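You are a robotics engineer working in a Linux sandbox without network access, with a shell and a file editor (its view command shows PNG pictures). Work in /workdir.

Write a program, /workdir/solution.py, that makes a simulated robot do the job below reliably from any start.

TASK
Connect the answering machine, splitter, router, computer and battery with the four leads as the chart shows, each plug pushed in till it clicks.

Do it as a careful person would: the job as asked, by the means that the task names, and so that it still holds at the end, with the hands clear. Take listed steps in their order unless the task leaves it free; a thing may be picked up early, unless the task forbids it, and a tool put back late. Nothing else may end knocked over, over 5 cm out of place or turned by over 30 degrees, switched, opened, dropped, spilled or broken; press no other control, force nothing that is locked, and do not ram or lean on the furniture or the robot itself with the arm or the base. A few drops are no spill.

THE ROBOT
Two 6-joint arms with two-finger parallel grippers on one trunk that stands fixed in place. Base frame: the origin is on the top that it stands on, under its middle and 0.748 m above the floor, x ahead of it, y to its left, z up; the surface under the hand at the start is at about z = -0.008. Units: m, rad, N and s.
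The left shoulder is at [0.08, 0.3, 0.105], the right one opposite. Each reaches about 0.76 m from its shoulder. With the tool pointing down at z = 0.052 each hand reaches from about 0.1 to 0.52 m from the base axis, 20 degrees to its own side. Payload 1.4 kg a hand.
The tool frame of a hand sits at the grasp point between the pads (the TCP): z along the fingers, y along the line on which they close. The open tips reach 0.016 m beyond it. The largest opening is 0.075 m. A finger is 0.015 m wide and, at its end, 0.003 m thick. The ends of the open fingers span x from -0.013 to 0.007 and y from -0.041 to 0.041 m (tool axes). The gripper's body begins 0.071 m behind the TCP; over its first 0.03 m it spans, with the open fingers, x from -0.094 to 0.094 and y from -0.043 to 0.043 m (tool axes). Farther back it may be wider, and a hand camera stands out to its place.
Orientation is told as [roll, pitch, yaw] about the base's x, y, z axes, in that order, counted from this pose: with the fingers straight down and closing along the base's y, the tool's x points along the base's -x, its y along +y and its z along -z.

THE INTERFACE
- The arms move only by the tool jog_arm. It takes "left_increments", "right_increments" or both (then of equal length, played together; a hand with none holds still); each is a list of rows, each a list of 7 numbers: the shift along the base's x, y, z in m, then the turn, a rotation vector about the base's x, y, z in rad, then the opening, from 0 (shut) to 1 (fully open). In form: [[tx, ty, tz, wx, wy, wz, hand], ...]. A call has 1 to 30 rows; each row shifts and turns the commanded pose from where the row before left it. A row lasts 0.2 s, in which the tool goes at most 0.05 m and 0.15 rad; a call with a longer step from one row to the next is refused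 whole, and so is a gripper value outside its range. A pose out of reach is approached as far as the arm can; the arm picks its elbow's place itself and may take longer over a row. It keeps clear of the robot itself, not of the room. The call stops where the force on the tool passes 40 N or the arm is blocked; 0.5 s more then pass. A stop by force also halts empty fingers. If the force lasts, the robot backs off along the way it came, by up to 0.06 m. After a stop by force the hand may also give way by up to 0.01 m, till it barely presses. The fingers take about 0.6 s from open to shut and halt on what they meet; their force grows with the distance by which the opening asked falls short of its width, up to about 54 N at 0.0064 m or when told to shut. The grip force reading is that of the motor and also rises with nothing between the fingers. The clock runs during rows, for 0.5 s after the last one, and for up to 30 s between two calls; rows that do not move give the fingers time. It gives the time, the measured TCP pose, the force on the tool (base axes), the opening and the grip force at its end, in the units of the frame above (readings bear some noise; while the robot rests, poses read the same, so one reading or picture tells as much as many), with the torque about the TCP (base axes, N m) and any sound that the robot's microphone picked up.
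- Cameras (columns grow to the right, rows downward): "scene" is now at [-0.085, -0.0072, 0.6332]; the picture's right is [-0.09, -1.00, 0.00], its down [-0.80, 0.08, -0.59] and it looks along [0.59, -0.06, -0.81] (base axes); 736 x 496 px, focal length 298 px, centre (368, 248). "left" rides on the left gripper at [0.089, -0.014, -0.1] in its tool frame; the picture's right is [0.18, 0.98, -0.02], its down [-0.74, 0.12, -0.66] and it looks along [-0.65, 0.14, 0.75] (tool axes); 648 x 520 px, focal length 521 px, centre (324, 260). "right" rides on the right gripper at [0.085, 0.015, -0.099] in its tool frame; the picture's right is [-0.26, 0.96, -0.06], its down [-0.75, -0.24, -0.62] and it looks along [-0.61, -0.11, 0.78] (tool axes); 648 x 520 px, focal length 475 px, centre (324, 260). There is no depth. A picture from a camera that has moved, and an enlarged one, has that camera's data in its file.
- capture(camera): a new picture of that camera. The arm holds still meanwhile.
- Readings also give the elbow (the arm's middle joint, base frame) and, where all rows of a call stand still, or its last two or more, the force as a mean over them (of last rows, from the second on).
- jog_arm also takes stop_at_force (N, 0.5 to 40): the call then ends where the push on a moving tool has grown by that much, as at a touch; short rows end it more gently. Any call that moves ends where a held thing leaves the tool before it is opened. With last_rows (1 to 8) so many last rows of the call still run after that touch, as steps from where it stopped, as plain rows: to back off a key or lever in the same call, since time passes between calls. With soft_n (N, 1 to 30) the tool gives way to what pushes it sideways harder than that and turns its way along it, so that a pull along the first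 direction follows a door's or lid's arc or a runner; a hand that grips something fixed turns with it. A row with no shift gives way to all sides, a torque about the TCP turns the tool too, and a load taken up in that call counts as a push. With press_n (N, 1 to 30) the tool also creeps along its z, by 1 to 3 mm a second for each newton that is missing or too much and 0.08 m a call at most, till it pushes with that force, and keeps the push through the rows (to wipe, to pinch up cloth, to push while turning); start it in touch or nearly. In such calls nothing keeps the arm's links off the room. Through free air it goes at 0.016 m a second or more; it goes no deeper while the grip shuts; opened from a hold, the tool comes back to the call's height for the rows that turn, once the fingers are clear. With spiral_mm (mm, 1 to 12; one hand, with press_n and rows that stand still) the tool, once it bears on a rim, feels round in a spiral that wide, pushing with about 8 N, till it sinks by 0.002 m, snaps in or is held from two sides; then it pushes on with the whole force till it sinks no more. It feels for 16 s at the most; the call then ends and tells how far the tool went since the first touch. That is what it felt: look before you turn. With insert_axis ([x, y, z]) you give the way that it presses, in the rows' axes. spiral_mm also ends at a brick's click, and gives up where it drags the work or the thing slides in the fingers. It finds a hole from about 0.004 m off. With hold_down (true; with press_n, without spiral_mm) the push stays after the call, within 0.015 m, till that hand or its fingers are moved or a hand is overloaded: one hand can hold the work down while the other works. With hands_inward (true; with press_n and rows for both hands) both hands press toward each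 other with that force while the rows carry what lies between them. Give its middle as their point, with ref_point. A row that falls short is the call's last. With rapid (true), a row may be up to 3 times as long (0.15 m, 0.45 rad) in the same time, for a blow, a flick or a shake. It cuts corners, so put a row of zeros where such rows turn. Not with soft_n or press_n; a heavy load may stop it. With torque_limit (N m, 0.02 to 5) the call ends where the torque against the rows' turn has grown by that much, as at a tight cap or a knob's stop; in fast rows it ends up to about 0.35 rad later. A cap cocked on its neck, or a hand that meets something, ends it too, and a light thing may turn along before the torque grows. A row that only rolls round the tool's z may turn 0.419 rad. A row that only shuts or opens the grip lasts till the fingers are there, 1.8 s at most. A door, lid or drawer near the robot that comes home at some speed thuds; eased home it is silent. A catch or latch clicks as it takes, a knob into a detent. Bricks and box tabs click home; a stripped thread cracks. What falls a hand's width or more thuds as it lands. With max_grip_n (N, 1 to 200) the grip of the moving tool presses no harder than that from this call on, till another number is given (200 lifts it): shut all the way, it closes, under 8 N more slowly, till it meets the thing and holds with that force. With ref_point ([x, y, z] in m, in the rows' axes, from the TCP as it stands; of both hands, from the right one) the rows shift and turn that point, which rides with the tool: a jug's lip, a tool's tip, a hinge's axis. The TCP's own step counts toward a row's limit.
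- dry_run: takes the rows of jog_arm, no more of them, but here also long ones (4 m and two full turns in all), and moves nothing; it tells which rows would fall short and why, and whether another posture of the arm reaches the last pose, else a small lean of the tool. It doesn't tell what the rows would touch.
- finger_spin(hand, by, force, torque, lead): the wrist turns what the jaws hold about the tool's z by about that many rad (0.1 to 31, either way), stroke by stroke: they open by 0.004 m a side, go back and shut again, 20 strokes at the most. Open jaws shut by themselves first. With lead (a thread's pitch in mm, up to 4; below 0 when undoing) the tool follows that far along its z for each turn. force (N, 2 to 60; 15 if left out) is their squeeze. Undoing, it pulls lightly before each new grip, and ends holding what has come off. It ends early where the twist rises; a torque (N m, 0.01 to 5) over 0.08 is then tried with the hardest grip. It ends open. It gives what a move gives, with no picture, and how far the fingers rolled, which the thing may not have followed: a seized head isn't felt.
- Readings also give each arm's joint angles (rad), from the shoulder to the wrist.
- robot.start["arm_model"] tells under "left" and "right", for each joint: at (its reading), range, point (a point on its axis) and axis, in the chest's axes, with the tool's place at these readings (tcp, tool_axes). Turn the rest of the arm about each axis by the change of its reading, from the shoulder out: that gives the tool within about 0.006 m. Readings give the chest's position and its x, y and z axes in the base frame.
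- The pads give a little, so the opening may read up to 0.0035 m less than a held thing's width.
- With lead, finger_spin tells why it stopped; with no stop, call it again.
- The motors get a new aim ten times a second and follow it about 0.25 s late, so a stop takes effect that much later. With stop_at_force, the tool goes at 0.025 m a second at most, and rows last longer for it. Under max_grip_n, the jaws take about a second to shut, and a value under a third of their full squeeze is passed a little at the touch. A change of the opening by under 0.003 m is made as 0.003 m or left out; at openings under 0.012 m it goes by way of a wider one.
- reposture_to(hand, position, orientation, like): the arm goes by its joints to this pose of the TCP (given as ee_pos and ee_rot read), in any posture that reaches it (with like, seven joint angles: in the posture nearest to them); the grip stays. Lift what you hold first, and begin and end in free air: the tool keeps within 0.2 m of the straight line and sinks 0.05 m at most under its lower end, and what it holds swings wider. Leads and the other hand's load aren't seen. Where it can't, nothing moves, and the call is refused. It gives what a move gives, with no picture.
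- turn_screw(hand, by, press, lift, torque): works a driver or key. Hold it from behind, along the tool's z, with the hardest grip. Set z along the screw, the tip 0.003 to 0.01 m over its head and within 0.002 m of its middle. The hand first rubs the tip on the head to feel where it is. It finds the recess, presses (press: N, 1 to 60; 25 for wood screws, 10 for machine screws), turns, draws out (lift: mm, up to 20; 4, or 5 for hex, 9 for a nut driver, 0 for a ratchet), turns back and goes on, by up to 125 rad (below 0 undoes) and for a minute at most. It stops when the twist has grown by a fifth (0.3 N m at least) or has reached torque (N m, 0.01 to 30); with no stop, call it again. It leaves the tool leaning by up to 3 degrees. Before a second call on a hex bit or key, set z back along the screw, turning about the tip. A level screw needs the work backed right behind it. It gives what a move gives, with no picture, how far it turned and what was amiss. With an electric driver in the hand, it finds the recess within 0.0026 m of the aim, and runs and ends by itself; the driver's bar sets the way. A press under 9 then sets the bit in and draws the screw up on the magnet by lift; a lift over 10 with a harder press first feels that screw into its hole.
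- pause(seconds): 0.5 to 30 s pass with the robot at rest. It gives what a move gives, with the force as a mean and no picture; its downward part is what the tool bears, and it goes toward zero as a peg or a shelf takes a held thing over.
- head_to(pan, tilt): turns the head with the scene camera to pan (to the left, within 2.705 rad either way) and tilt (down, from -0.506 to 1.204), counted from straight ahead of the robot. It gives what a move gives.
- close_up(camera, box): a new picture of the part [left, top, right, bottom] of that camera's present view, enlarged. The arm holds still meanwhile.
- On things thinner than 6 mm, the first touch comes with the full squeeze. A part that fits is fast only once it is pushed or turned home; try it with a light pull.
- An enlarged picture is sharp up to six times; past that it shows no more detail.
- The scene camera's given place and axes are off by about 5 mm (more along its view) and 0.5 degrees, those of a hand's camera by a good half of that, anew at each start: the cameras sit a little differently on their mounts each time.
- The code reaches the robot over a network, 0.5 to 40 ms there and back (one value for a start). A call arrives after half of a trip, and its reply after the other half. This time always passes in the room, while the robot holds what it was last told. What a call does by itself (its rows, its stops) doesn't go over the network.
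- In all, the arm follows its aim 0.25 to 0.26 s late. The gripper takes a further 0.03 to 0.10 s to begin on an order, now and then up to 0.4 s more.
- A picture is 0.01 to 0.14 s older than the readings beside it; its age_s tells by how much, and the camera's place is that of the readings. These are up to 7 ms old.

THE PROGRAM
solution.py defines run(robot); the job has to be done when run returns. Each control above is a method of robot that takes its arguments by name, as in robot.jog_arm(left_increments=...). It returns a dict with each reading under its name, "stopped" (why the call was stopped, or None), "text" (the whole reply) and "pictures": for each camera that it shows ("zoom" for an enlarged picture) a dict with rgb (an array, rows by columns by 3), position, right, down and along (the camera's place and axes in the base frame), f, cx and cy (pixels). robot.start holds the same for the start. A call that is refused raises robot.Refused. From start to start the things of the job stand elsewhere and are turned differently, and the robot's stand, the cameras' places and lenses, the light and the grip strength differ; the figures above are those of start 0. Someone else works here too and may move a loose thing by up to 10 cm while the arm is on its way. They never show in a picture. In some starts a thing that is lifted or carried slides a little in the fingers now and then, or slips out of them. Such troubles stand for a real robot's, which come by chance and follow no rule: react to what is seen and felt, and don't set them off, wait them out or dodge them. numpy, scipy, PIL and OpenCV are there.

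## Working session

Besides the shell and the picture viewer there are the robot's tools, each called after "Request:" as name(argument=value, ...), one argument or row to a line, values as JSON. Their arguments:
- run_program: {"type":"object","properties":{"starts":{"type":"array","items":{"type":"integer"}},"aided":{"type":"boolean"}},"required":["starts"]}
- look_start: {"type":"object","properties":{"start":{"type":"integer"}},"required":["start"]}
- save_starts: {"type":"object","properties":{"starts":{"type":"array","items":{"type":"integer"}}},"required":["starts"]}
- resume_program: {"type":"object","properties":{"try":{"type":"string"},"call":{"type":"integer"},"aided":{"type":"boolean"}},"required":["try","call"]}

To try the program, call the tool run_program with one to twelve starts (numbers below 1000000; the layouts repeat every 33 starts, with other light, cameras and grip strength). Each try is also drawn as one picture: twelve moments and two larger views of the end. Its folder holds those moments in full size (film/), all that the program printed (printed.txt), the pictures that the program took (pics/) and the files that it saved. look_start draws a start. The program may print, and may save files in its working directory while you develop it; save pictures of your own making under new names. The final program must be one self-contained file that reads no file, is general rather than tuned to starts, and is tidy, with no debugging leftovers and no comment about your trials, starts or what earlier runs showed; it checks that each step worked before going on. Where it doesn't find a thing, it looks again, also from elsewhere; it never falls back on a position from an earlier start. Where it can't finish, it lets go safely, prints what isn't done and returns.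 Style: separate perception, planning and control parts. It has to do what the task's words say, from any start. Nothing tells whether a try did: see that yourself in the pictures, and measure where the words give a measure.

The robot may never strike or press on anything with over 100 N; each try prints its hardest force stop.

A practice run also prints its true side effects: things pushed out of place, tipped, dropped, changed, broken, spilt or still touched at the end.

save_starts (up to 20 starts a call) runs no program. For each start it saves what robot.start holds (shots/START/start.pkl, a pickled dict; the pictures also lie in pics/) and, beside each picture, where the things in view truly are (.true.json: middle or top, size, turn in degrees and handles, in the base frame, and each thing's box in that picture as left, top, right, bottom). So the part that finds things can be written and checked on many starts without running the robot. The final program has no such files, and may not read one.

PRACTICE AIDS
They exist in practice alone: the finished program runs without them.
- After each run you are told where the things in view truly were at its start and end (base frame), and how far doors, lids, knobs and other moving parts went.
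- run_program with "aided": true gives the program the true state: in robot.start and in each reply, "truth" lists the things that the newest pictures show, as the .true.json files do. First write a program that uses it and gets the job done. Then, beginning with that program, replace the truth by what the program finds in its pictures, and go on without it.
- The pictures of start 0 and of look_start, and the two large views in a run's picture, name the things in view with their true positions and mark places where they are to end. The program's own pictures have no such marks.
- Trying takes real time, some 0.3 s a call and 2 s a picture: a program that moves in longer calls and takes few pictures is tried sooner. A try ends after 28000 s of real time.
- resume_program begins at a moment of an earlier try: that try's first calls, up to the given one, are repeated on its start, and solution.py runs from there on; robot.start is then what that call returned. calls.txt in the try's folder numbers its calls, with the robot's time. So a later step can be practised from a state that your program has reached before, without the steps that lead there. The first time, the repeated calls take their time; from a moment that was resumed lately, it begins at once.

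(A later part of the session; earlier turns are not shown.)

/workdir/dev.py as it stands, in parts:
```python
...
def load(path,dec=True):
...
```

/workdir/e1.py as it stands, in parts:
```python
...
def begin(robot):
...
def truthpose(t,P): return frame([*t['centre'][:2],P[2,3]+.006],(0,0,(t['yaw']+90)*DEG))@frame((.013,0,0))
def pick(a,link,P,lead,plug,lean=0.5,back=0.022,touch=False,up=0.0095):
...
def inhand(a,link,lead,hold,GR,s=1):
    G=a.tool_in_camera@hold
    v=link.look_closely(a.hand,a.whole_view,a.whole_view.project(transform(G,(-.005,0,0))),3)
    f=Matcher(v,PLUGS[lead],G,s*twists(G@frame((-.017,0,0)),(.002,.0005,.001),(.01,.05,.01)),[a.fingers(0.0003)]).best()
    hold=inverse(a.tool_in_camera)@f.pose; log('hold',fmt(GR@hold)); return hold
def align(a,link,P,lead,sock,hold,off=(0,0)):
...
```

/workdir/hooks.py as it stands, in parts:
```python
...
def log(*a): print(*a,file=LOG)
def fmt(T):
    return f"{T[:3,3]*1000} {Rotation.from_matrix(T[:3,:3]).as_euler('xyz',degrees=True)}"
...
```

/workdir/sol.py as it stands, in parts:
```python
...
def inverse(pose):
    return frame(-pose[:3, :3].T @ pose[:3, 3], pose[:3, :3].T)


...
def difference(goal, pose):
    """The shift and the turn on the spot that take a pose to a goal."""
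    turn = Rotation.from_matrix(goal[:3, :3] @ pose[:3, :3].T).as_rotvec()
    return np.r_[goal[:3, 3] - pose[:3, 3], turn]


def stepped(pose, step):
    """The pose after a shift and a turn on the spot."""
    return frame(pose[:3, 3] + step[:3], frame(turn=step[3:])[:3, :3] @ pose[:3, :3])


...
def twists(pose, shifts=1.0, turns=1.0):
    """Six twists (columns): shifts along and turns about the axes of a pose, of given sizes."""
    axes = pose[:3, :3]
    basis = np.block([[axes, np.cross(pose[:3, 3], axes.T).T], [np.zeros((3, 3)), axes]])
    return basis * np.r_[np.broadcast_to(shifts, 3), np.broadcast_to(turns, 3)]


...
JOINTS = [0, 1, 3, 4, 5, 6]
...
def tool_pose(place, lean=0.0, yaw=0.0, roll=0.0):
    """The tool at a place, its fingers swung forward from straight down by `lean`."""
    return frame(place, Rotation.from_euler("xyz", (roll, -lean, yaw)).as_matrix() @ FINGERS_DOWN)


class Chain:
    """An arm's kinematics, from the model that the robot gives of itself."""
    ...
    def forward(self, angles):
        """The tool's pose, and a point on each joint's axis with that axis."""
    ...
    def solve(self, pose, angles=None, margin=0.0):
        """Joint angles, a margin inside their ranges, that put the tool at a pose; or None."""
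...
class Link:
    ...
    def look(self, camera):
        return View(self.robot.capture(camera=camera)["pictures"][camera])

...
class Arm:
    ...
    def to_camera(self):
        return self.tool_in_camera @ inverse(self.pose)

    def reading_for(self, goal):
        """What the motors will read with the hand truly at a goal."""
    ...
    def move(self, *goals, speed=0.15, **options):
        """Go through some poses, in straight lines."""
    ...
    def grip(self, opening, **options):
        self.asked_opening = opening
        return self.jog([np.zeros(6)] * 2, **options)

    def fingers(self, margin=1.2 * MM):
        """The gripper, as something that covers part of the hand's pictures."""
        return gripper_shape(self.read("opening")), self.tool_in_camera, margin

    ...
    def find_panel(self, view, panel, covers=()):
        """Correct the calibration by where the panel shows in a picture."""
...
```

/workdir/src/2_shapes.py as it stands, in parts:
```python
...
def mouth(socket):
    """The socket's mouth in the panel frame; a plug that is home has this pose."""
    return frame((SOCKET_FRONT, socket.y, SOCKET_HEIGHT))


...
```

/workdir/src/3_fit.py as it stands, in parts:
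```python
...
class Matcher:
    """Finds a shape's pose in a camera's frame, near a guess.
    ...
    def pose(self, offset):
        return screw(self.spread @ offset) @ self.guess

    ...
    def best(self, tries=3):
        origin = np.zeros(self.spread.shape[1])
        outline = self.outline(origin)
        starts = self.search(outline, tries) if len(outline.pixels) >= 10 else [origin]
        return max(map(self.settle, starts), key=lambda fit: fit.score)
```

```bash
cd /workdir && cat src/7_arm.py hooks.py e1.py solution.py dev.py viz.py tile.py
```

```text
# ======================================================================================
# Control: one arm with its camera
# ======================================================================================


class Setback(Exception):
    """A step did not work; the job takes stock and tries again."""


class Link:
    """The robot, with its newest readings."""

    def __init__(self, robot):
        self.robot = robot
        self.readings = robot.start

    def act(self, control, **arguments):
        try:
            self.readings = getattr(self.robot, control)(**arguments)
        except self.robot.Refused as refusal:
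            raise Setback(f"{control} was refused: {refusal}") from refusal
        return self.readings

    def look(self, camera):
        return View(self.robot.capture(camera=camera)["pictures"][camera])

    def look_closely(self, camera, whole, middle, zoom):
        """An enlarged picture around a pixel of the camera's whole view."""
        half = whole.size / zoom / 2
        middle = np.clip(middle, half, whole.size - half)
        window = [int(round(side)) for side in np.r_[middle - half, middle + half]]
        return View(self.robot.close_up(camera=camera, box=window)["pictures"]["zoom"])


class Arm:
    """Moves a hand to true poses, and keeps its calibration up by looking at the panel."""

    def __init__(self, link, hand):
        self.link, self.hand, self.side = link, hand, HANDS[hand]
        self.chain = Chain(link.robot.start, hand)
        self.calibration = Calibration(self.chain)
        self.asked_opening = min(self.read("opening"), FULL_OPENING)
        self.whole_view = link.look(hand)
        self.tool_in_camera = inverse(self.whole_view.stated) @ self.pose_read

    def read(self, name):
        return self.link.readings[f"{self.hand}_{name}"]

    @property
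    def angles(self):
        return np.array(self.read("joint angles"))[JOINTS]

    @property
    def pose_read(self):
        roll, pitch, yaw = self.read("ee_rot")
        return tool_pose(self.read("ee_pos"), -pitch, yaw, roll)

    @property
    def pose(self):
        return self.pose_read @ self.calibration.error(self.angles)

    @property
    def to_camera(self):
        return self.tool_in_camera @ inverse(self.pose)

    def reading_for(self, goal):
        """What the motors will read with the hand truly at a goal."""
        reading = goal @ inverse(self.calibration.error(self.angles))
        for _ in range(2):
            angles = self.chain.solve(reading)
            if angles is not None:
                reading = goal @ inverse(self.calibration.error(angles))
        return reading

    def jog(self, steps, **options):
        before = self.pose_read
        rows = [[*map(float, step), self.asked_opening / FULL_OPENING] for step in steps]
        reply = self.link.act("jog_arm", **{f"{self.hand}_increments": rows}, **options)
        self.calibration.moved(difference(self.pose_read, before))
        return reply

    def move(self, *goals, speed=0.15, **options):
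        """Go through some poses, in straight lines."""
        steps, at = [], self.pose_read
        for reading in map(self.reading_for, goals):
            way = difference(reading, at)
            count = 1 + int(max(np.linalg.norm(way[:3]) / (0.2 * speed),
                                np.linalg.norm(way[3:]) / 0.13))
            steps += [way / count] * count
            at = reading
        for first in range(0, len(steps), 30):
            reply = self.jog(steps[first:first + 30], **options)
            if reply["stopped"]:
                raise Setback(f"the {self.hand} arm was stopped: {reply['stopped']}")

    def settle(self, goal, tolerance, tries=8):
        """Work off what friction leaves between the hand and a goal."""
        reading = self.reading_for(goal)
        for _ in range(tries):
            miss = difference(reading, self.pose_read)
            if np.all(np.abs(miss[:3]) < tolerance) and np.linalg.norm(miss[3:]) < 0.7 * DEG:
                return
            count = 1 + int(max(np.linalg.norm(miss[:3]) / 0.008, np.linalg.norm(miss[3:]) / 0.05))
            self.jog([0.8 * miss / count] * count + [np.zeros(6)])

    def grip(self, opening, **options):
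        self.asked_opening = opening
        return self.jog([np.zeros(6)] * 2, **options)

    def fingers(self, margin=1.2 * MM):
        """The gripper, as something that covers part of the hand's pictures."""
        return gripper_shape(self.read("opening")), self.tool_in_camera, margin

    def find_fingers(self):
        """Measure how the camera sits on the hand, from the fingers' outline."""
        view = self.link.look(self.hand)
        guess = inverse(view.stated) @ self.pose_read
        roots = Shape([box((-0.1, 0.02), (-0.1, 0.1), (-0.12, -0.045))]), guess, 0
        fit = Matcher(view, gripper_shape(self.read("opening")), guess,
                      twists(np.eye(4), 3.5 * MM, 0.25 * DEG), [roots]).best()
        self.tool_in_camera = fit.pose
        return fit

    def find_panel(self, view, panel, covers=()):
        """Correct the calibration by where the panel shows in a picture."""
        spread = -twists(self.tool_in_camera) @ self.calibration.spread(self.angles)
        fit = Matcher(view, PANEL, self.to_camera @ panel, spread, [self.fingers(), *covers]).best()
        if fit.support > 0.5 and fit.count > 100:
            self.calibration.observe(self.angles, fit.offset, fit.information / 10)
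        return fit


"""dev only: logs calls and fits, saves overlays"""
import sys,os,cv2,numpy as np,sol,viz,dev
from sol import *
np.set_printoptions(precision=1,suppress=True,linewidth=220)
LOG=None
def log(*a): print(*a,file=LOG)
def fmt(T):
    return f"{T[:3,3]*1000} {Rotation.from_matrix(T[:3,:3]).as_euler('xyz',degrees=True)}"
def install(robot):
    global LOG
    LOG=open('log.txt','w',buffering=1); sys.stdout=LOG; os.makedirs('dbg',exist_ok=True)
    rec=dev.Rec(robot)
    jog=Arm.jog
    def jog2(s,steps,**o):
        r=jog(s,steps,**o); h=s.hand
        ex={k:v for k,v in r.items() if not k.startswith(('left_','right_','left joints','right joints','chest','head','text','truth','pict','time_s')) and v is not None}
        log(f" #{rec.n} {r['time_s']} {h[0]} d{np.sum(steps,0)[:3]*1000}",fmt(s.pose@frame(turn=FINGERS_DOWN)),'F',np.array(r[h+'_force']),'op',round(r[h+'_opening']*1000,1),r[h+'_finger_force'],{k:v for k,v in o.items() if k!='insert_axis'} or '',ex or '')
        return r
    Arm.jog=jog2
    best=Matcher.best; cnt=[0]
    def best2(s,*a,**k):
        f=best(s,*a,**k); cnt[0]+=1
        name='panel' if s.shape is PANEL else 'grip' if len(s.shape.solids)==5 else 'plug'
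        if s.view.size[0] not in(648,736): return f
        log(f"  fit#{rec.n} {name} sup {f.support:.2f} n {f.count} off {f.offset}")
        crop=None; up=1
        if name=='plug':
            c=transform(f.pose,(-.012,0,0)); r=0.03*s.view.focal/c[2]; crop=(*np.clip(s.view.project(c),0,s.view.size-1),r); up=150/r
        cv2.imwrite(f'dbg/{rec.n:03d}_{cnt[0]}_{name}.jpg',viz.draw(s.view,[(s.shape,f.pose,s.covers)],up=up,crop=crop,text=f'{rec.n} {f.support:.2f}'),[1,95,cv2.IMWRITE_JPEG_SAMPLING_FACTOR,cv2.IMWRITE_JPEG_SAMPLING_FACTOR_444])
        return f
    Matcher.best=best2
    return rec
from hooks import *
import pickle
def begin(robot):
    rec=install(robot); link=Link(rec); arms={h:Arm(link,h) for h in HANDS}
    for a in arms.values():
        a.mid=tool_pose([0.3,0.4*a.side,0.15],0.4,0.4*a.side); a.park=tool_pose([0.05,0.6*a.side,0.15],0.5,1.6*a.side)
        a.move(tool_pose([0.25,0.3*a.side,0.11],0.0,0)); a.grip(0.045); a.find_fingers(); a.move(a.mid,a.park)
    link.act('head_to',pan=0,tilt=1.0); r=rec.capture(camera='scene'); v=View(r['pictures']['scene'])
    G=inverse(v.stated)@guess_panel(v); f=Matcher(v,PANEL,G,twists(G,0.008,(.01,.01,.02))).best(); P=v.stated@f.pose
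    P=frame(P[:3,3],(0,0,heading(P))); log('P',fmt(P))
    return rec,link,arms,P,r['truth']
def truthpose(t,P): return frame([*t['centre'][:2],P[2,3]+.006],(0,0,(t['yaw']+90)*DEG))@frame((.013,0,0))
def pick(a,link,P,lead,plug,lean=0.5,back=0.022,touch=False,up=0.0095):
    GR=tool_pose((-back,0,up),lean); a.asked_opening=0.036
    for h in(0.05,0.02):
        a.move(raised(plug@GR,h)); a.settle(raised(plug@GR,h),0.003)
        v=link.look(a.hand); a.find_panel(v,P); G=a.to_camera@plug
        f=Matcher(v,PLUGS[lead],G,twists(G,(.006,.006,.001),(.01,.01,.05)),[a.fingers()]).best(); plug=inverse(a.to_camera)@f.pose; log('plug',fmt(plug))
    plug=frame(plug[:3,3],(0,0,heading(plug)))
    a.asked_opening=0.024
    a.move(raised(plug@GR,0.003),speed=0.04); a.settle(raised(plug@GR,0.001),0.001)
    if touch:
        for i in range(12): a.jog([np.array([0,0,-.001,0,0,0]),np.zeros(6),np.zeros(6)])
        v=link.look(a.hand); a.find_panel(v,P); log(fmt(inverse(P)@a.pose))
        a.jog([np.array([0,0,.008,0,0,0])])
    else: a.settle(plug@GR,0.0007,3)
    hold=inverse(a.pose)@plug; log('hold0',fmt(GR@hold))
    a.grip(0); a.move(raised(a.pose,0.05),speed=0.08)
    return inhand(a,link,lead,inverse(GR),GR),GR
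def inhand(a,link,lead,hold,GR,s=1):
    G=a.tool_in_camera@hold
    v=link.look_closely(a.hand,a.whole_view,a.whole_view.project(transform(G,(-.005,0,0))),3)
    f=Matcher(v,PLUGS[lead],G,s*twists(G@frame((-.017,0,0)),(.002,.0005,.001),(.01,.05,.01)),[a.fingers(0.0003)]).best()
    hold=inverse(a.tool_in_camera)@f.pose; log('hold',fmt(GR@hold)); return hold
def align(a,link,P,lead,sock,hold,off=(0,0)):
    M=P@mouth(sock); L=sock.kind.length
    g=lambda d:M@frame((-L-d,*off))@inverse(hold)
    a.move(g(0.025),speed=0.1)
    for d in (0.008,0.003,0.003):
        a.jog([np.zeros(6)])
        v=link.look(a.hand); a.find_panel(v,P,[(PLUGS[lead],a.tool_in_camera@hold,0.001)]); log('tip',fmt(inverse(M)@a.pose@hold@frame((L,0,0))))
        a.settle(g(d),(0.001,0.0004,0.0004))
    log('tip',fmt(inverse(M)@a.pose@hold@frame((L,0,0))))
    return M
import sys; sys.path.insert(0,'/workdir')
from e1 import *
def run(robot):
    rec,link,arms,P,truth=begin(robot)
    a=arms['left']; lead='grey'; sock=CHART[lead][0]
    a.move(a.mid,P@tool_pose((-0.1,0.14,0.08),0.4)); a.jog([np.zeros(6)]); a.find_panel(link.look('left'),P)
    t=[t for t in truth if t['name']=='grey phone plug'][0]
    hold,GR=pick(a,link,P,lead,truthpose(t,P),touch=True)
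    M=align(a,link,P,lead,sock,hold)
    hold=inhand(a,link,lead,hold,GR)
    r=a.jog([np.zeros(6)]*5,press_n=28,spiral_mm=4,insert_axis=M[:3,0].tolist())
    log(r['text'])
    v=link.look(a.hand); a.find_panel(v,P,[(PLUGS[lead],a.tool_in_camera@hold,0.001)]); hold=inhand(a,link,lead,hold,GR); log('end',fmt(inverse(M)@a.pose@hold))
    a.grip(0.025); a.move(raised(a.pose,0.03)@frame((0.01,0,0)),speed=0.05); link.look('left')
    a.move(a.mid); link.look('scene')
import pickle, cv2, numpy as np, time
class Rec:
    def __init__(s,robot):
        s._r=robot; s.start=robot.start; s.Refused=robot.Refused; s._f=open('rec.pkl','wb'); s._put('start',{},robot.start); s.n=0
    def _put(s,name,kw,r):
        r=dict(r); r['pictures']={k:{**v,'rgb':cv2.imencode('.png',v['rgb'])[1]} for k,v in r.get('pictures',{}).items()}
        pickle.dump((name,kw,r),s._f); s._f.flush()
    def __getattr__(s,name):
        def f(**kw):
            s.n+=1
            try: r=getattr(s._r,name)(**kw)
            except s.Refused as e:
                s._put(name,kw,{'refused':str(e)}); raise
            s._put(name,kw,r); return r
        return f
def load(path,dec=True):
    out=[]
    with open(path+'/rec.pkl','rb') as f:
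        while True:
            try: e=pickle.load(f)
            except EOFError: break
            if dec:
                for v in e[2]['pictures'].values(): v['rgb']=cv2.imdecode(v['rgb'],1)
            out.append(e)
    return out
import cv2,numpy as np
from tile import tile
import sol
def draw(view,items,up=1,flip=None,crop=None,text=None):
    im=np.clip(view.rgb,0,255).astype('u1')[:,:,::-1].copy()
    if up!=1: im=cv2.resize(im,None,fx=up,fy=up,interpolation=cv2.INTER_CUBIC)
    for it in items:
        shape,pose=it[:2]; covers=it[2] if len(it)>2 else ()
        m=sol.Matcher(view,shape,pose,np.eye(6),covers); o=m.outline(np.zeros(6))
        if not len(o.pixels): continue
        a=m.agreement(o,np.zeros((1,6)),1.5)[0]
        for p,g in zip(o.pixels,a):
            q=((p+.5)*up-.5).round().astype(int)
            im[q[1]:q[1]+1+(up>2),q[0]:q[0]+1+(up>2)]=it[3] if len(it)>3 else (0,255,0) if g>0.5 else (0,0,255)
    if crop is not None:
        u,v,r=crop; im=cv2.getRectSubPix(im,(int(2*r*up),int(2*r*up)),(int(u*up)+.5,int(v*up)+.5))
    if flip or (flip is None and view.size[0]==648): im=im[::-1,::-1].copy()
    if text: cv2.putText(im,text,(3,14),0,0.5,(255,0,255),1)
    return im
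import sys,cv2,numpy as np
def tile(ims,cols,out,scale=1.0):
    h=max(i.shape[0] for i in ims); w=max(i.shape[1] for i in ims)
    ims=[cv2.copyMakeBorder(i,0,h-i.shape[0],0,w-i.shape[1],0) for i in ims]
    while len(ims)%cols: ims.append(ims[0]*0)
    m=np.vstack([np.hstack(ims[i:i+cols]) for i in range(0,len(ims),cols)])
    if scale!=1: m=cv2.resize(m,None,fx=scale,fy=scale,interpolation=cv2.INTER_AREA)
    cv2.imwrite(out,m)
if __name__=='__main__':
    ims=[cv2.imread(f) for f in sys.argv[3:]]
    ims=[i[::-1,::-1] if i.shape[1]==648 else i for i in ims]
    tile(ims,int(sys.argv[1]),'/workdir/tmp/t.png',float(sys.argv[2]))
```

```bash
cd /workdir && tail -45 runs/008_start0/log.txt | cut -c1-260; tail -22 runs/008_start0/calls.txt | cut -c1-200; ls runs/008_start0 runs/008_start0/dbg runs/008_start0/pics
```

```text
 #49 53.1 l d[ 1.4 -0.1  0.3] [373.9 160.2  50.5] [  0.2 -28.7   4.3] F [-1.8 -0.1  0.1] op 11.9 54.4  
 #50 54.0 l d[-0.   0.3 -0.5] [374.3 160.4  50.6] [  0.2 -28.9   4.3] F [-0.8 -0.4 -0.2] op 11.9 54.0  
 #51 54.9 l d[-0.3  0.2 -0.6] [374.9 160.7  50. ] [  0.2 -28.9   4.3] F [ 0.8 -1.1  0.4] op 11.9 53.9  
 #52 55.6 l d[0. 0. 0.] [375.  160.6  49.9] [  0.3 -28.9   4.3] F [-0.6  0.2 -0.4] op 11.9 53.6  
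  fit#53 panel sup 0.61 n 1145 off [-0.1  0.  -0.1  0.   0.4  0.2]
tip [-1.7  0.   0.3] [ 0.  -0.2 -0. ]
 #54 56.9 l d[-1.  -0.1 -0.1] [374.4 161.   49.6] [ -0.  -28.2   4.5] F [-0.3 -0.3 -0.9] op 11.9 53.6  
 #55 57.8 l d[-0.5 -0.4  0.3] [374.1 160.5  49.2] [  0.1 -28.3   4.5] F [ 0.2  0.7 -0.2] op 11.9 54.4  
 #56 58.9 l d[-0.2 -0.   0.5] [373.9 160.1  49.8] [  0.3 -28.6   4.6] F [ 4.  -1.9  0. ] op 11.9 53.8  
 #57 59.9 l d[-0.1  0.4  0. ] [374.1 160.2  49.7] [  0.3 -28.6   4.6] F [ 0.4  0.  -0.3] op 11.9 54.1  
tip [-2.6 -0.1 -0. ] [ 0.1 -0.1  0.3]
  fit#58 plug sup 0.81 n 223 off [ 0.2  0.2 -0.1  0.3 -0.   0.6]
hold [ 1.4  0.3 -1.5] [-0.  -0.2  0.1]
 #59 78.5 l d[0. 0. 0.] [385.9 165.7  53.6] [  1.5 -14.8  -0.1] F [-12.7  -5.7   8.2] op 12.2 54.4 {'press_n': 28, 'spiral_mm': 4} {'the left tool went since the first touch': [0.0022, 0.0022, 0.0024]}
time_s: 78.5
left_ee_pos: [0.3891, 0.1657, 0.0564]
left_ee_rot: [-0.016, -0.319, 0.081]
left_force: [-12.7, -5.7, 8.2]
left_mean force: [-10.26, -1.0, 0.69]
left_wrist_torque: [0.13, -0.52, 0.08]
left_opening: 0.0122
left_finger_force: 54.4
left_joint angles: [0.394, 0.227, 0.0, 1.838, 0.784, 1.702, 0.454]
left_elbow: [0.1331, 0.2691, 0.362]
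right_ee_pos: [0.0529, -0.5969, 0.1486]
right_ee_rot: [0.0, -0.497, -1.593]
right_force: [0.2, 0.2, -0.7]
right_mean force: [0.17, 0.95, -0.67]
right_wrist_torque: [0.02, 0.02, 0.03]
right_opening: 0.045
right_finger_force: 0.1
right_joint angles: [-1.595, -0.194, 0.0, 1.939, 0.899, 1.569, -0.002]
right_elbow: [0.061, -0.2689, 0.364]
left joints allow a turn about the tool's z of: [2.618, -1.571]
the left tool went since the first touch: [0.0022, 0.0022, 0.0024]
chest position: [-0.0002, 0.0001, 0.1051]
chest axes: [[1.0, 0.0, 0.0001], [0.0, 1.0, 0.0001], [-0.0001, -0.0001, 1.0]]
head pan, tilt: [-0.002, 1.0]
  fit#60 panel sup 0.92 n 898 off [ 2.3 -2.5 -0.7  1.6  1.   0.3]
  fit#61 plug sup 0.72 n 239 off [ 0.2 -0.2 -0.3 -1.7 -3.3 -0.8]
hold [1.7 0.1 1.1] [-1.  -9.6 -0.3]
end [-6.2  0.8  0.9] [-0.1  4.8 -4.4]
 #62 80.1 l d[0. 0. 0.] [383.5 158.7  54.3] [ -0.6 -14.4  -0.3] F [-12.4  -7.    7.9] op 24.5 0.1  
 #63 81.3 l d[-9.7 -0.4 27.5] [388.1 168.3  64. ] [  1.1 -16.    0.6] F [-9.4 -2.5 -4.5] op 24.8 0.0  
 #65 83.8 l d[-93.1 244.5  89. ] [354.6 412.7 174.4] [  2.6 -35.6  25. ] F [-2.2 -1.4 -2.7] op 25.2 0.2  
45 50.2 s jog_arm
46 50.9 s jog_arm
47 50.9 s capture
48 52.1 s jog_arm
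49 53.1 s jog_arm
50 54.0 s jog_arm
51 54.9 s jog_arm
52 55.6 s jog_arm
53 55.6 s capture
54 56.9 s jog_arm
55 57.8 s jog_arm
56 58.9 s jog_arm
57 59.9 s jog_arm
58 59.9 s close_up
59 78.5 s jog_arm
60 78.5 s capture
61 78.9 s close_up
62 80.1 s jog_arm
63 81.3 s jog_arm
64 81.3 s capture
65 83.8 s jog_arm
66 83.8 s capture
runs/008_start0:
calls.txt
dbg
film
film.png
log.txt
pics
printed.txt
rec.pkl
solution.py

runs/008_start0/dbg:
005_1_grip.jpg
009_2_grip.jpg
012_3_panel.jpg
015_4_panel.jpg
017_5_panel.jpg
017_6_plug.jpg
020_7_panel.jpg
020_8_plug.jpg
035_9_panel.jpg
039_10_plug.jpg
042_11_panel.jpg
047_12_panel.jpg
053_13_panel.jpg
058_14_plug.jpg
060_15_panel.jpg
061_16_plug.jpg

runs/008_start0/pics:
000_left.json
000_left.png
000_right.json
000_right.png
000_scene.json
000_scene.png
001_left.json
001_left.png
002_right.json
002_right.png
005_left.json
005_left.png
010_right.json
010_right.png
014_scene.json
014_scene.png
018_left.json
018_left.png
020_left.json
020_left.png
023_left.json
023_left.png
041_left.json
041_left.png
046_zoom.json
046_zoom.png
049_left.json
049_left.png
055_left.json
055_left.png
062_left.json
062_left.png
068_zoom.json
068_zoom.png
071_left.json
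071_left.png
072_zoom.json
072_zoom.png
075_left.json
075_left.png
078_scene.json
078_scene.png
```

```bash
cd /workdir && cat > tmp/stiff.py <<'E'
import sys; sys.path.insert(0,'/workdir')
from sol import *; import dev
np.set_printoptions(precision=2,suppress=True,linewidth=220)
R=dev.load(sys.argv[1],False); st=R[0][2]; h='left'; ch=Chain(st,h)
def pr(r):
    a=r[h+'_ee_rot']; return tool_pose(r[h+'_ee_pos'],-a[1],a[2],a[0])
cmd=pr(st); X=[];Y=[]
for i,(n,kw,r) in enumerate(R):
    if n!='jog_arm' or h+'_increments' not in kw: continue
    if 'press_n' in kw: break
    for row in kw[h+'_increments']: cmd=stepped(cmd,np.array(row[:6]))
    q=np.array(r[h+'_joint angles'])[JOINTS]; q=ch.solve(pr(r),q); qc=ch.solve(cmd,q)
    if q is None or qc is None: continue
    T,p,a=ch.forward(q); J=np.c_[np.cross(a,T[:3,3]-p),a]
    tau=-J@np.r_[r[h+'_force'],r[h+'_wrist_torque']]
    print(i,(qc-q)*1000,tau); X.append(qc-q); Y.append(tau)
X=np.array(X);Y=np.array(Y)
for j in range(6):
    c=np.polyfit(X[:,j],Y[:,j],1); print(j,c,np.std(Y[:,j]-np.polyval(c,X[:,j])))
print(st['arm_model']['left'])
E
python3 tmp/stiff.py runs/008_start0
```

```text
3 [  0.14 -10.08   6.44  -8.36   2.     0.15] [-0.08  0.28  1.05  0.55  0.13 -0.08]
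4 [ -2.36 -10.14   5.7   -7.55   2.02  -0.35] [ 0.14  0.21  0.46  0.14 -0.14  0.04]
6 [-2.69 -6.02  3.72 -1.7   1.12  4.  ] [-0.21 -0.01 -0.31 -0.28  0.13 -0.09]
13 [  2.95  20.73 -19.49   3.94   2.69   5.84] [ 0.11  0.26 -0.06 -0.33 -0.07  0.06]
14 [  3.3   21.02 -19.33   3.56   2.81   6.18] [-0.02  0.   -0.03 -0.03  0.01  0.03]
16 [ -0.99   7.53  -2.1  -12.02  -3.    -1.98] [-0.06  0.24  0.67  0.37  0.   -0.02]
18 [ 6.47  8.56  4.09 -8.79  0.72  6.21] [-0.39  0.41  1.23  0.69  0.21 -0.1 ]
19 [ 3.86  1.27  3.82 -3.47  2.51  8.01] [ 0.15  0.02 -0.1  -0.09 -0.11  0.04]
21 [ 7.73 -1.83  3.87 -6.22  3.4   9.05] [ 0.09 -0.04 -0.24 -0.15 -0.1   0.07]
22 [ 0.99 -2.33  1.58 -3.29 -1.98  3.67] [ 0.28 -0.2  -0.62 -0.41 -0.11  0.05]
23 [ 1.43  1.73  1.64 -5.09 -1.55  4.55] [ 0.34  0.14 -0.01 -0.1  -0.24  0.11]
24 [  2.36   4.19   4.27 -10.33  -2.1    3.62] [-0.01  0.29  0.23  0.02  0.02 -0.  ]
25 [  2.4    6.     6.43 -14.01  -1.06   5.4 ] [-0.04  1.35  1.29  0.17 -0.01 -0.01]
26 [  2.41   8.49   9.07 -19.15  -1.05   5.41] [-0.06  1.08  0.81 -0.04  0.02  0.04]
27 [  2.95  10.61  11.55 -23.96  -1.79   4.14] [-0.17  1.6   1.11 -0.11  0.08  0.01]
28 [  1.81  13.06  13.73 -28.47  -1.35   4.89] [-0.22  2.02  1.8   0.18  0.1  -0.02]
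29 [  1.21  15.23  15.72 -32.71  -1.66   4.37] [ 0.21  1.87  1.56  0.08 -0.13  0.06]
30 [  1.24  17.35  18.84 -38.69  -3.51   4.26] [-0.03  2.23  1.87  0.01  0.05  0.01]
31 [  2.21  19.75  21.09 -43.19  -3.01   5.12] [ 0.13  2.74  2.24  0.05 -0.06 -0.02]
32 [  3.41  22.26  24.14 -48.59  -2.4    6.16] [-0.5   2.76  2.39  0.16  0.3  -0.07]
33 [  3.41  24.86  26.71 -53.76  -2.4    6.16] [ 0.01  2.8   2.29  0.03 -0.03  0.06]
34 [  4.15  28.28  27.25 -56.31  -1.45   7.09] [-0.04  3.32  2.34 -0.26 -0.01  0.03]
36 [  3.23   9.77   8.63 -19.02  -0.91   8.03] [ 0.07  1.04  0.7  -0.16 -0.02  0.07]
37 [ 3.38 12.47  2.54 -6.26  2.98  6.74] [-0.07  0.95  1.12  0.23  0.03 -0.03]
38 [  6.19   5.01  -5.97 -10.05   6.29   9.05] [ 0.26 -0.34 -0.43 -0.07 -0.15  0.04]
40 [ 2.66 -0.24  3.43 -5.45  2.9   3.15] [-0.27  0.51  1.25  0.77  0.12 -0.11]
41 [-0.33 -1.13  2.26 -3.91  1.97  1.31] [-0.01 -0.2  -0.23 -0.03  0.03 -0.01]
43 [-2.11  4.07 -8.44 -4.47  1.59 -0.79] [-0.25 -0.27 -0.46 -0.23  0.11  0.  ]
44 [-0.47  3.58 -4.94 -4.34  2.51  2.31] [ 0.05  0.07  0.09  0.04 -0.01  0.03]
45 [-0.09  0.21 -2.01 -5.57  0.27  2.85] [-0.1   0.04 -0.34 -0.32  0.06 -0.  ]
46 [-0.09  0.21 -2.01 -5.57  0.27  2.85] [-0.01 -0.32 -0.81 -0.49  0.04  0.05]
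48 [-0.28  2.72 -6.16 -4.14 -0.12  4.19] [-0.07 -0.35 -0.57 -0.29  0.04  0.01]
49 [-1.36  3.26 -4.27 -4.5  -1.05  3.81] [-0.26 -0.02 -0.43 -0.32  0.13 -0.02]
50 [-1.79  5.69 -5.47 -1.68 -1.83  4.97] [-0.23 -0.09 -0.23 -0.14  0.11 -0.02]
51 [-0.56  5.69 -6.72  3.57 -1.76  7.48] [-0.18  0.22  0.54  0.34  0.09 -0.12]
52 [-1.16  4.56 -5.84  3.12 -2.89  6.79] [-0.03 -0.17 -0.34 -0.19  0.04  0.02]
54 [ 5.11  0.33 -0.86 -1.74  6.75  9.28] [-0.12 -0.3  -0.32 -0.1   0.02 -0.  ]
55 [ 7.08 -2.65  0.95 -2.89 10.79  9.22] [ 0.25 -0.1  -0.14 -0.08 -0.12  0.04]
56 [ 4.43 -4.17  3.11 -5.24  6.42  3.14] [-0.1   0.27  1.44  1.07  0.01 -0.05]
57 [ 3.41 -6.67  5.54 -6.94  4.12 -1.08] [ 0.07 -0.15 -0.05 -0.01 -0.01 -0.  ]
0 [12.49 -0.06] 0.17700556752969382
1 [81.66  0.11] 0.6644063540897165
2 [71.04  0.27] 0.5672823533376522
3 [-0.78  0.01] 0.3194136930195901
4 [-7.84  0.02] 0.1007459654728373
5 [ 3.14 -0.01] 0.05160341690200197
{'at': [0.00698, 0.44942, 0.0, 1.32785, 1.3823, 1.56992, 0.00646], 'range': [[-2.58309, 3.01942], [-1.53589, 2.05949], [0.0, 0.0], [0.03491, 3.05433], [-1.53589, 1.53589], [0.03491, 3.10669], [-2.05949, 2.05949]], 'point': [[0.06, 0.3, -0.0409], [0.08, 0.2998, 0.0], [0.08, 0.2998, 0.0], [0.1947, 0.299, 0.2378], [0.4468, 0.2973, 0.2463], [0.485, 0.297, 0.1716], [0.4448, 0.2973, 0.137]], 'axis': [[0.0, 0.0, -1.0], [0.007, 1.0, 0.0], [0.0, 0.0, 0.0], [0.007, 1.0, 0.0], [0.007, 1.0, 0.0], [0.9998, -0.007, -0.018], [0.018, 0.0007, 0.9998]], 'slides': [False, False, False, False, False, False, False], 'tcp': [0.3985, 0.2972, 0.0069], 'tool_axes': [[-0.9998, 0.0005, 0.018], [0.0005, 1.0, -0.0007], [-0.018, -0.0007, -0.9998]]}
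```

```bash
cd /workdir && cat > solution.py <<'E'
import sys; sys.path.insert(0,'/workdir')
from e1 import *
def run(robot):
    rec,link,arms,P,truth=begin(robot)
    a=arms['left']; lead='grey'; sock=CHART[lead][0]
    a.move(a.mid,P@tool_pose((-0.1,0.14,0.08),0.4)); a.jog([np.zeros(6)]); a.find_panel(link.look('left'),P)
    t=[t for t in truth if t['name']=='grey phone plug'][0]
    hold,GR=pick(a,link,P,lead,truthpose(t,P),up=0.011)
    M=align(a,link,P,lead,sock,hold)
    hold=inhand(a,link,lead,hold,GR)
    goal=a.reading_for(M@inverse(hold)); ax=M[:3,0]
    for i in range(22):
        miss=difference(goal,a.pose_read); left=miss[:3]@ax
        miss[:3]-=left*ax; step=0.6*miss; step[:3]+=0.002*ax
        r=a.jog([step,np.zeros(6),np.zeros(6),np.zeros(6)])
        log('   left',round(left*1000,1),'torque',r['left_wrist_torque'],r.get('left_mean force'))
        if i%2==1:
            v=link.look(a.hand); G=a.to_camera@P
            f=Matcher(v,PANEL,G,twists(a.tool_in_camera,.003,.02),[a.fingers(),(PLUGS[lead],a.tool_in_camera@hold,0.001)]).best()
            h2=inhand(a,link,lead,hold,GR)
            log('   read',fmt(inverse(M)@a.pose@hold),'seen',fmt(inverse(f.pose@mouth(sock))@a.tool_in_camera@hold),'plug',fmt(inverse(f.pose@mouth(sock))@a.tool_in_camera@h2))
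        if r['stopped']: break
    a.grip(0.025); link.look('left')
E
sed -n 24,45p runs/008_start0/log.txt | cut -c1-200
```

```text
 #22 27.7 l d[ 0.3 -0.9 -0.9] [305.9 173.9   9.3] [  0.1 -28.7 -10.3] F [-0.9  1.7 -0.1] op 24.1 0.1  
 #23 28.8 l d[ 0.  0. -1.] [305.9 174.    9.2] [  0.  -28.8 -10.3] F [0.  1.5 0.8] op 24.1 0.0  
 #24 29.9 l d[ 0.  0. -1.] [306.  174.2   9.2] [  0.  -28.8 -10.2] F [-0.4  0.2  1.2] op 24.1 0.0  
 #25 31.0 l d[ 0.  0. -1.] [306.  174.1   9.1] [  0.  -28.7 -10.3] F [-1.3  0.5  5.8] op 23.8 0.1  
 #26 32.2 l d[ 0.  0. -1.] [305.9 174.1   9.1] [ -0.  -28.7 -10.3] F [-1.8  0.9  4.9] op 23.8 0.0  
 #27 33.3 l d[ 0.  0. -1.] [306.  174.3   9. ] [ -0.  -28.7 -10.1] F [-3.2  1.1  7.3] op 23.8 0.1  
 #28 34.4 l d[ 0.  0. -1.] [305.8 174.    8.9] [ -0.  -28.7 -10.2] F [-2.6  0.6  8.7] op 23.8 0.2  
 #29 35.5 l d[ 0.  0. -1.] [305.7 173.8   8.7] [ -0.  -28.7 -10.2] F [-2.   2.1  8.2] op 23.8 0.0  
 #30 36.6 l d[ 0.  0. -1.] [305.8 174.1   8.8] [  0.  -28.7 -10.2] F [-3.   1.6 10.2] op 23.8 0.1  
 #31 37.8 l d[ 0.  0. -1.] [305.9 174.3   8.7] [  0.  -28.7 -10.2] F [-3.6  2.4 12.2] op 23.8 0.1  
 #32 38.9 l d[ 0.  0. -1.] [306.1 174.5   8.8] [  0.  -28.7 -10.2] F [-4.2  0.3 12.1] op 23.8 0.1  
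 #33 40.0 l d[ 0.  0. -1.] [306.1 174.5   8.8] [  0.  -28.7 -10.2] F [-3.8  2.3 12.6] op 23.8 0.1  
 #34 41.1 l d[ 0.  0. -1.] [306.  174.5   8.6] [ -0.  -28.7 -10.2] F [-6.1  3.1 15.4] op 23.8 0.1  
  fit#35 panel sup 0.89 n 357 off [-1.6  0.  -0.9 -0.1  0.3  0.2]
[-103.2  132.    17.1] [180.   28.5 165.5]
 #36 42.1 l d[0. 0. 8.] [307.  174.   10.7] [  0.  -28.5 -10.4] F [-1.8  1.5  5.1] op 23.8 0.1  
hold0 [-0.5  0.7 -2.1] [-0.  -0.1  0.1]
 #37 43.3 l d[0. 0. 0.] [307.5 172.8  10.4] [ -0.5 -29.  -10.2] F [-0.3 -0.2  4.1] op 11.9 54.2  
 #38 44.6 l d[ 0.1 -0.1 49.9] [303.4 175.3  55.4] [ -0.2 -27.9 -10.4] F [ 0.5  0.8 -1.5] op 11.9 53.9  
  fit#39 plug sup 0.82 n 223 off [ 0.5  0.3 -1.4 -0.4 -0.  -0.4]
hold [ 1.   0.1 -1.4] [-0.2 -0.1 -0.2]
 #40 45.9 l d[ 49.1 -16.4  -5.8] [354.6 156.5  51.7] [  0.1 -29.1   4.6] F [ 2.1 -1.9  1.1] op 11.9 54.4  
```

Request:
run_program(
  starts=[0],
  aided=true,
)

```text
start 0: the program ran to its end; ended at 80 s after 89 calls; force stops 0; side effects: the hand isn't clear of line grey lead a; picture: runs/009_start0/film.png
truly, at the start (base frame, m): white phone lead middle [0.171, 0.247, -0.004]; white phone plug middle [0.241, 0.251, -0.002], turned -139.0 degrees; white phone plug middle [0.239, 0.131, -0.001], turned -134.0 degrees; grey phone lead middle [0.218, 0.136, -0.005]; grey phone plug middle [0.319, 0.178, -0.002], turned -101.0 degrees; grey phone plug middle [0.297, 0.06, -0.002], turned -101.0 degrees; yellow network lead middle [0.251, -0.025, -0.005]; yellow network plug middle [0.355, 0.01, -0.002], turned -104.0 degrees; yellow network plug middle [0.325, -0.106, -0.002], turned -104.0 degrees; black power lead middle [0.224, -0.301, -0.005]; black power plug middle [0.325, -0.202, -0.002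], turned -61.0 degrees; black power plug middle [0.299, -0.37, -0.002], turned -87.0 degrees; wiring chart middle [0.669, 0.009, 0.16], turned -86.0 degrees
truly, at the end (base frame, m): white phone lead middle [0.175, 0.247, -0.005]; white phone plug middle [0.241, 0.251, -0.002], turned -139.0 degrees; white phone plug middle [0.253, 0.14, -0.001], turned -126.0 degrees; grey phone lead middle [0.258, 0.132, 0.005]; grey phone plug middle [0.395, 0.167, 0.038], turned -87.0 degrees; grey phone plug middle [0.297, 0.06, -0.002], turned -101.0 degrees; yellow network lead middle [0.251, -0.025, -0.005]; yellow network plug middle [0.355, 0.01, -0.002], turned -104.0 degrees; yellow network plug middle [0.325, -0.106, -0.002], turned -104.0 degrees; black power lead middle [0.224, -0.301, -0.005]; black power plug middle [0.325, -0.202, -0.002], turned -61.0 degrees; black power plug middle [0.299, -0.37, -0.002], turned -87.0 degrees; wiring chart middle [0.669, 0.009, 0.16], turned -86.0 degrees
```

```bash
cd /workdir && grep -v '^  fit' runs/009_start0/log.txt | tail -72 | cut -c1-220
```

```text
 #40 43.1 l d[-0.8  0.1  0.5] [373.7 160.1  50.9] [  0.3 -28.    4.3] F [1.2 0.  0.4] op 11.9 53.4  
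 #41 43.8 l d[0. 0. 0.] [373.7 160.1  50.9] [  0.3 -28.    4.3] F [ 1.2  0.  -0.9] op 11.9 54.0  
tip [-2.1 -0.1  0.2] [-0.  -0.2  0. ]
tip [-2.1 -0.1  0.2] [-0.  -0.2  0. ]
hold [ 2.5  0.3 -0.5] [ 0.  -1.1  0.1]
 #44 45.6 l d[2.  0.4 0.1] [373.7 160.8  50.6] [  0.3 -27.9   4.2] F [-0.1 -0.3  0.4] op 11.9 53.8  
   left 13.1 torque [0.01, -0.04, 0.04] [-0.25, -0.37, -0.2]
 #45 47.0 l d[2.  0.1 0.1] [375.2 160.4  51.6] [ -0.1 -27.7   4. ] F [-0.7 -0.6 -0.8] op 11.9 53.9  
   left 12.8 torque [0.0, 0.01, -0.01] [-1.08, 0.75, -0.35]
hold [ 2.5  0.3 -0.5] [ 0.1 -1.1  0.1]
   read [-11.1  -0.2   0.8] [-0.1 -0.2 -0.1] seen [-11.4  -0.3   1. ] [-0.1 -0.2 -0.2] plug [-11.4  -0.3   0.9] [ 0.1 -0.2 -0.2]
 #48 48.9 l d[ 2.   0.3 -0.5] [376.3 161.1  50.6] [  0.  -27.5   3.8] F [-1.1  0.4  0.8] op 11.9 54.2  
   left 11.4 torque [0.01, -0.03, 0.01] [-2.62, 0.47, -0.26]
 #49 50.2 l d[ 2.  -0.   0.1] [376.6 161.2  51.1] [  0.3 -26.9   3.7] F [-1.3  0.2 -1.5] op 11.9 54.3  
   left 10.2 torque [-0.01, 0.04, -0.03] [-2.58, 0.91, -0.96]
hold [ 2.6  0.3 -0.5] [ 0.3 -1.2  0. ]
   read [-9.9  0.5  0. ] [ 0.3  0.6 -0.3] seen [-10.5  -0.3   0.3] [ 0.2  0.7 -0.4] plug [-10.4  -0.3   0.3] [ 0.4  0.6 -0.5]
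 #52 52.0 l d[ 2.  -0.1 -0.1] [377.  161.3  51.1] [ -0.1 -26.9   3.9] F [-2.2 -0.2  0.6] op 11.9 54.1  
   left 9.9 torque [0.04, 0.0, -0.02] [-2.31, 0.0, 0.86]
 #53 53.4 l d[ 2.  -0.2 -0.1] [377.4 161.3  51. ] [  0.  -27.    3.9] F [-3.   0.6  0.9] op 11.9 53.9  
   left 9.5 torque [-0.02, -0.07, 0.0] [-3.82, 1.24, 0.89]
hold [ 2.3  0.3 -0.5] [-0.1 -0.9  0.1]
   read [-9.1  0.6 -0.1] [ 0.1  0.5 -0.2] seen [-9.5 -0.2  0.2] [ 0.   0.7 -0.3] plug [-9.7 -0.2  0.2] [-0.1  0.9 -0.3]
 #56 55.2 l d[ 2.  -0.2  0. ] [377.7 161.1  50.8] [  0.1 -27.2   4.3] F [-3.   1.2  1.4] op 11.9 53.6  
   left 9.1 torque [-0.03, 0.02, -0.04] [-3.07, 0.8, 1.97]
 #57 56.5 l d[2.  0.  0.1] [378.2 161.2  50.8] [  0.1 -27.1   4.3] F [-1.7  0.5  2.4] op 11.9 53.6  
   left 8.8 torque [0.05, 0.01, 0.01] [-4.02, 0.6, 1.72]
hold [ 2.4  0.3 -0.6] [-0.2 -0.8  0.1]
   read [-8.2  0.6 -0.1] [0.1 0.4 0.2] seen [-9.  -0.2  0.2] [ 0.   0.6 -0. ] plug [-9.1 -0.2  0.1] [-0.2  0.9  0. ]
 #60 58.4 l d[ 2.  -0.1  0.1] [379.1 161.6  50.7] [  0.3 -27.2   3.9] F [-3.8 -0.4  3.1] op 11.9 53.9  
   left 8.3 torque [0.04, -0.04, 0.01] [-4.22, -0.32, 3.73]
 #61 59.7 l d[ 2.  -0.3  0.1] [379.6 161.6  50.6] [  0.4 -27.2   3.9] F [-3.8  0.   2.1] op 11.9 54.0  
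   left 7.4 torque [0.08, 0.04, 0.02] [-5.38, 1.16, 2.51]
hold [ 2.3  0.3 -0.5] [-0.1 -1.   0.1]
   read [-6.8  0.9 -0.3] [ 0.4  0.3 -0.1] seen [-7.8 -0.1  0.2] [ 0.3  0.6 -0.3] plug [-8.  -0.1  0.2] [ 0.2  0.7 -0.3]
 #64 61.6 l d[ 2.  -0.2  0.2] [380.1 161.5  50.6] [  0.2 -27.4   4.3] F [-4.3  0.5  2.6] op 11.9 54.1  
   left 6.9 torque [0.05, 0.05, 0.01] [-4.63, 1.05, 3.19]
 #65 62.9 l d[ 2.  -0.2  0.2] [380.6 161.4  50.6] [  0.2 -27.4   4. ] F [-4.6  0.8  3.7] op 11.9 54.2  
   left 6.4 torque [0.0, 0.01, 0.01] [-5.16, 0.55, 3.75]
hold [ 2.6  0.5 -0.8] [-0.3 -0.6  0.3]
   read [-5.7  0.5 -0.3] [0.2 0.1 0. ] seen [-6.7 -0.1  0.2] [ 0.2  0.4 -0.2] plug [-6.6 -0.  -0.2] [-0.2  1.  -0. ]
 #68 64.7 l d[ 2.  -0.1  0.2] [381.  161.5  50.6] [  0.1 -27.4   3.9] F [-4.6  0.7  3.5] op 11.9 54.0  
   left 5.9 torque [0.0, -0.04, 0.04] [-5.85, 0.88, 3.87]
 #69 66.0 l d[ 2.  -0.1  0.2] [381.1 161.8  50.7] [  0.3 -27.2   3.9] F [-4.4  1.1  3.4] op 11.9 53.9  
   left 5.5 torque [0.0, 0.03, 0.01] [-6.85, 1.02, 3.14]
hold [ 3.1  0.3 -0.9] [ 0.2 -0.8 -0.1]
   read [-5.3  0.9 -0.3] [ 0.3  0.4 -0. ] seen [-6.3 -0.1  0.2] [ 0.3  0.7 -0.4] plug [-5.8 -0.2 -0.2] [ 0.4  1.  -0.6]
 #72 67.9 l d[ 2.  -0.3  0.2] [381.5 161.8  50.6] [  0.1 -27.1   4. ] F [-6.6  1.6  4.5] op 11.9 54.4  
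   left 5.4 torque [0.04, -0.04, 0.04] [-5.48, 0.27, 4.68]
 #73 69.2 l d[ 2.  -0.3  0.2] [381.6 161.9  50.5] [  0.1 -27.2   3.9] F [-6.4  0.3  4.6] op 11.9 54.1  
   left 5.0 torque [0.01, -0.03, 0.02] [-7.8, 1.01, 4.2]
hold [ 2.9  0.3 -0.9] [ 0.1 -0.7 -0.1]
   read [-4.8  0.9 -0.4] [ 0.1  0.3 -0.1] seen [-6.  -0.1  0.2] [ 0.1  0.7 -0.4] plug [-5.6 -0.2 -0.2] [ 0.2  1.1 -0.6]
 #76 71.1 l d[ 2.  -0.4  0.2] [382.1 161.8  50.6] [  0.2 -27.2   4. ] F [-6.8 -0.2  6.7] op 11.9 54.3  
   left 4.8 torque [0.1, -0.05, 0.03] [-7.26, -0.01, 6.59]
 #77 72.4 l d[ 2.  -0.3  0.2] [382.5 161.8  50.6] [  0.2 -27.1   4. ] F [-7.   0.7  6.2] op 11.9 53.6  
   left 4.4 torque [0.03, -0.01, 0.01] [-7.65, 0.98, 7.15]
hold [ 2.2  0.3 -0.3] [-0.2 -1.3  0.1]
   read [-3.9  0.8 -0.4] [ 0.2  0.4 -0. ] seen [-5.3 -0.1  0.2] [ 0.1  0.9 -0.3] plug [-5.6 -0.2  0.4] [-0.1  0.7 -0.3]
 #80 74.2 l d[ 2.  -0.3  0.2] [382.6 161.8  50.6] [  0.2 -27.1   4.1] F [-8.3  0.9  7.5] op 11.9 53.8  
   left 4.0 torque [0.04, -0.02, 0.0] [-7.69, 0.55, 7.57]
 #81 75.5 l d[ 2.  -0.3  0.2] [382.7 161.9  50.6] [  0.2 -27.2   4. ] F [-7.6  0.8  6.8] op 11.9 54.4  
   left 3.9 torque [-0.01, 0.03, 0.02] [-7.74, 0.71, 7.62]
hold [ 2.3  0.3 -0.3] [-0.1 -1.3  0.1]
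   read [-3.6  0.9 -0.3] [ 0.2  0.3 -0. ] seen [-5.3 -0.1  0.2] [ 0.2  0.8 -0.3] plug [-5.5 -0.2  0.3] [ 0.1  0.7 -0.3]
 #84 77.4 l d[ 2.  -0.3  0.2] [383.2 162.1  50.5] [ -0.  -27.2   4.2] F [-8.1  1.7  7.2] op 11.9 53.5  
   left 3.7 torque [0.04, 0.0, 0.03] [-9.15, 0.32, 7.58]
 #85 78.7 l d[ 2.  -0.4  0.3] [383.5 162.1  50.4] [  0.1 -27.2   4. ] F [-9.3  0.6  7.1] op 11.9 54.1  
   left 3.2 torque [0.02, -0.05, 0.02] [-10.56, 1.13, 7.38]
hold [ 2.5  0.3 -0.5] [-0.  -1.2  0.1]
   read [-2.8  1.  -0.6] [ 0.1  0.3 -0. ] seen [-4.9 -0.1  0.2] [ 0.1  0.8 -0.4] plug [-4.8 -0.1  0.1] [ 0.   0.8 -0.4]
 #88 80.4 l d[0. 0. 0.] [391.5 159.9  52. ] [ -1.3 -29.    5. ] F [-9.  -0.2  7. ] op 24.8 0.1  
```

```bash
cd /workdir && python3 tmp/stiff.py runs/009_start0 | tail -34 | head -33
```

```text
38 [ 2.9  -7.8   6.2  -7.42  2.52  3.11] [ 0.3  -0.1  -0.54 -0.38 -0.13  0.08]
39 [ 3.91 -9.72  5.36 -3.44  2.72  3.75] [-0.07  0.21  0.55  0.32 -0.   -0.02]
40 [ 3.73 -9.94  6.76 -2.04  1.82  3.43] [ 0.18  0.16  0.44  0.25 -0.07 -0.02]
41 [ 3.73 -9.94  6.76 -2.04  1.82  3.43] [ 0.2  -0.24  0.05  0.17 -0.06 -0.04]
44 [-1.15 -3.37 -1.38 -0.21 -5.31 -1.66] [-0.07  0.16  0.17  0.07  0.   -0.04]
45 [-0.6   0.9  -2.64 -0.34 -0.01  1.69] [-0.3  -0.29 -0.37 -0.15  0.16 -0.01]
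48 [-0.    0.99 -3.65 -2.75  2.47  5.33] [-0.02  0.23 -0.09 -0.18 -0.02  0.02]
49 [ -0.38  -1.36   3.47 -18.72   5.92   6.98] [-0.15 -0.58 -0.9  -0.44  0.12  0.04]
52 [  2.     0.94   3.59 -26.07  14.14   9.03] [-0.39  0.09 -0.41 -0.41  0.15  0.04]
53 [  1.81   1.94   4.8  -34.67  17.27   9.58] [-0.23  0.23 -0.56 -0.54  0.08  0.03]
56 [ -1.24   4.38   3.37 -40.67  14.65   2.23] [-0.08  0.3  -0.56 -0.64  0.05  0.09]
57 [ -1.41   4.94   4.98 -49.54  16.83   0.08] [-0.07  0.68  0.18 -0.25 -0.04  0.04]
60 [ -1.89   5.27   5.88 -55.81  17.02   3.91] [-0.65  0.89 -0.01 -0.49  0.21  0.01]
61 [ -3.79   5.59   6.95 -64.    15.48   3.65] [-0.51  0.46 -0.47 -0.7   0.16  0.04]
64 [ -5.51   8.37   4.65 -68.47  13.79  -1.6 ] [-0.43  0.6  -0.51 -0.81  0.14  0.06]
65 [ -7.02  10.49   3.2  -73.16  14.22  -0.83] [-0.37  1.   -0.23 -0.75  0.12  0.04]
68 [ -8.18  13.2    1.09 -77.61  15.1    0.57] [-0.38  0.98 -0.24 -0.71  0.11  0.01]
69 [ -9.53  13.12   3.66 -89.59  14.71   0.32] [-0.25  0.89 -0.33 -0.79  0.08  0.06]
72 [ -8.13  14.4    4.5  -98.25  19.89   1.96] [-0.36  1.19 -0.63 -1.17  0.06  0.08]
73 [  -8.47   17.77    2.07 -104.27   22.15    3.62] [-0.77  1.27 -0.35 -0.98  0.28  0.03]
76 [  -9.45   18.16    3.86 -113.71   22.23    2.94] [-0.98  1.94  0.24 -0.87  0.26  0.04]
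77 [  -9.49   18.      6.26 -124.24   24.53    3.19] [-0.74  1.74 -0.1  -1.05  0.23  0.06]
80 [ -10.55   19.19    7.38 -134.83   25.      0.83] [-0.86  2.12 -0.08 -1.24  0.25  0.09]
81 [ -11.62   22.13    6.   -142.31   25.58    1.63] [-0.78  1.9  -0.11 -1.16  0.28  0.04]
84 [  -9.91   24.06    5.31 -149.33   29.73    0.59] [-0.54  2.   -0.24 -1.32  0.12  0.1 ]
85 [ -10.33   26.07    4.2  -156.28   31.09    1.52] [-1.08  1.99 -0.41 -1.41  0.37  0.05]
88 [  -4.19   26.53    0.54 -116.34   34.53    1.42] [-1.19  2.16 -0.08 -1.1   0.22 -0.01]
0 [45.87 -0.17] 0.2696161175116748
1 [58.54  0.22] 0.4412888281854303
2 [22.96 -0.24] 0.44622304840979454
3 [ 8.58 -0.06] 0.26195799208365855
4 [ 8.37 -0.01] 0.09948543173686082
5 [-1.45  0.02] 0.051674749508018154
```

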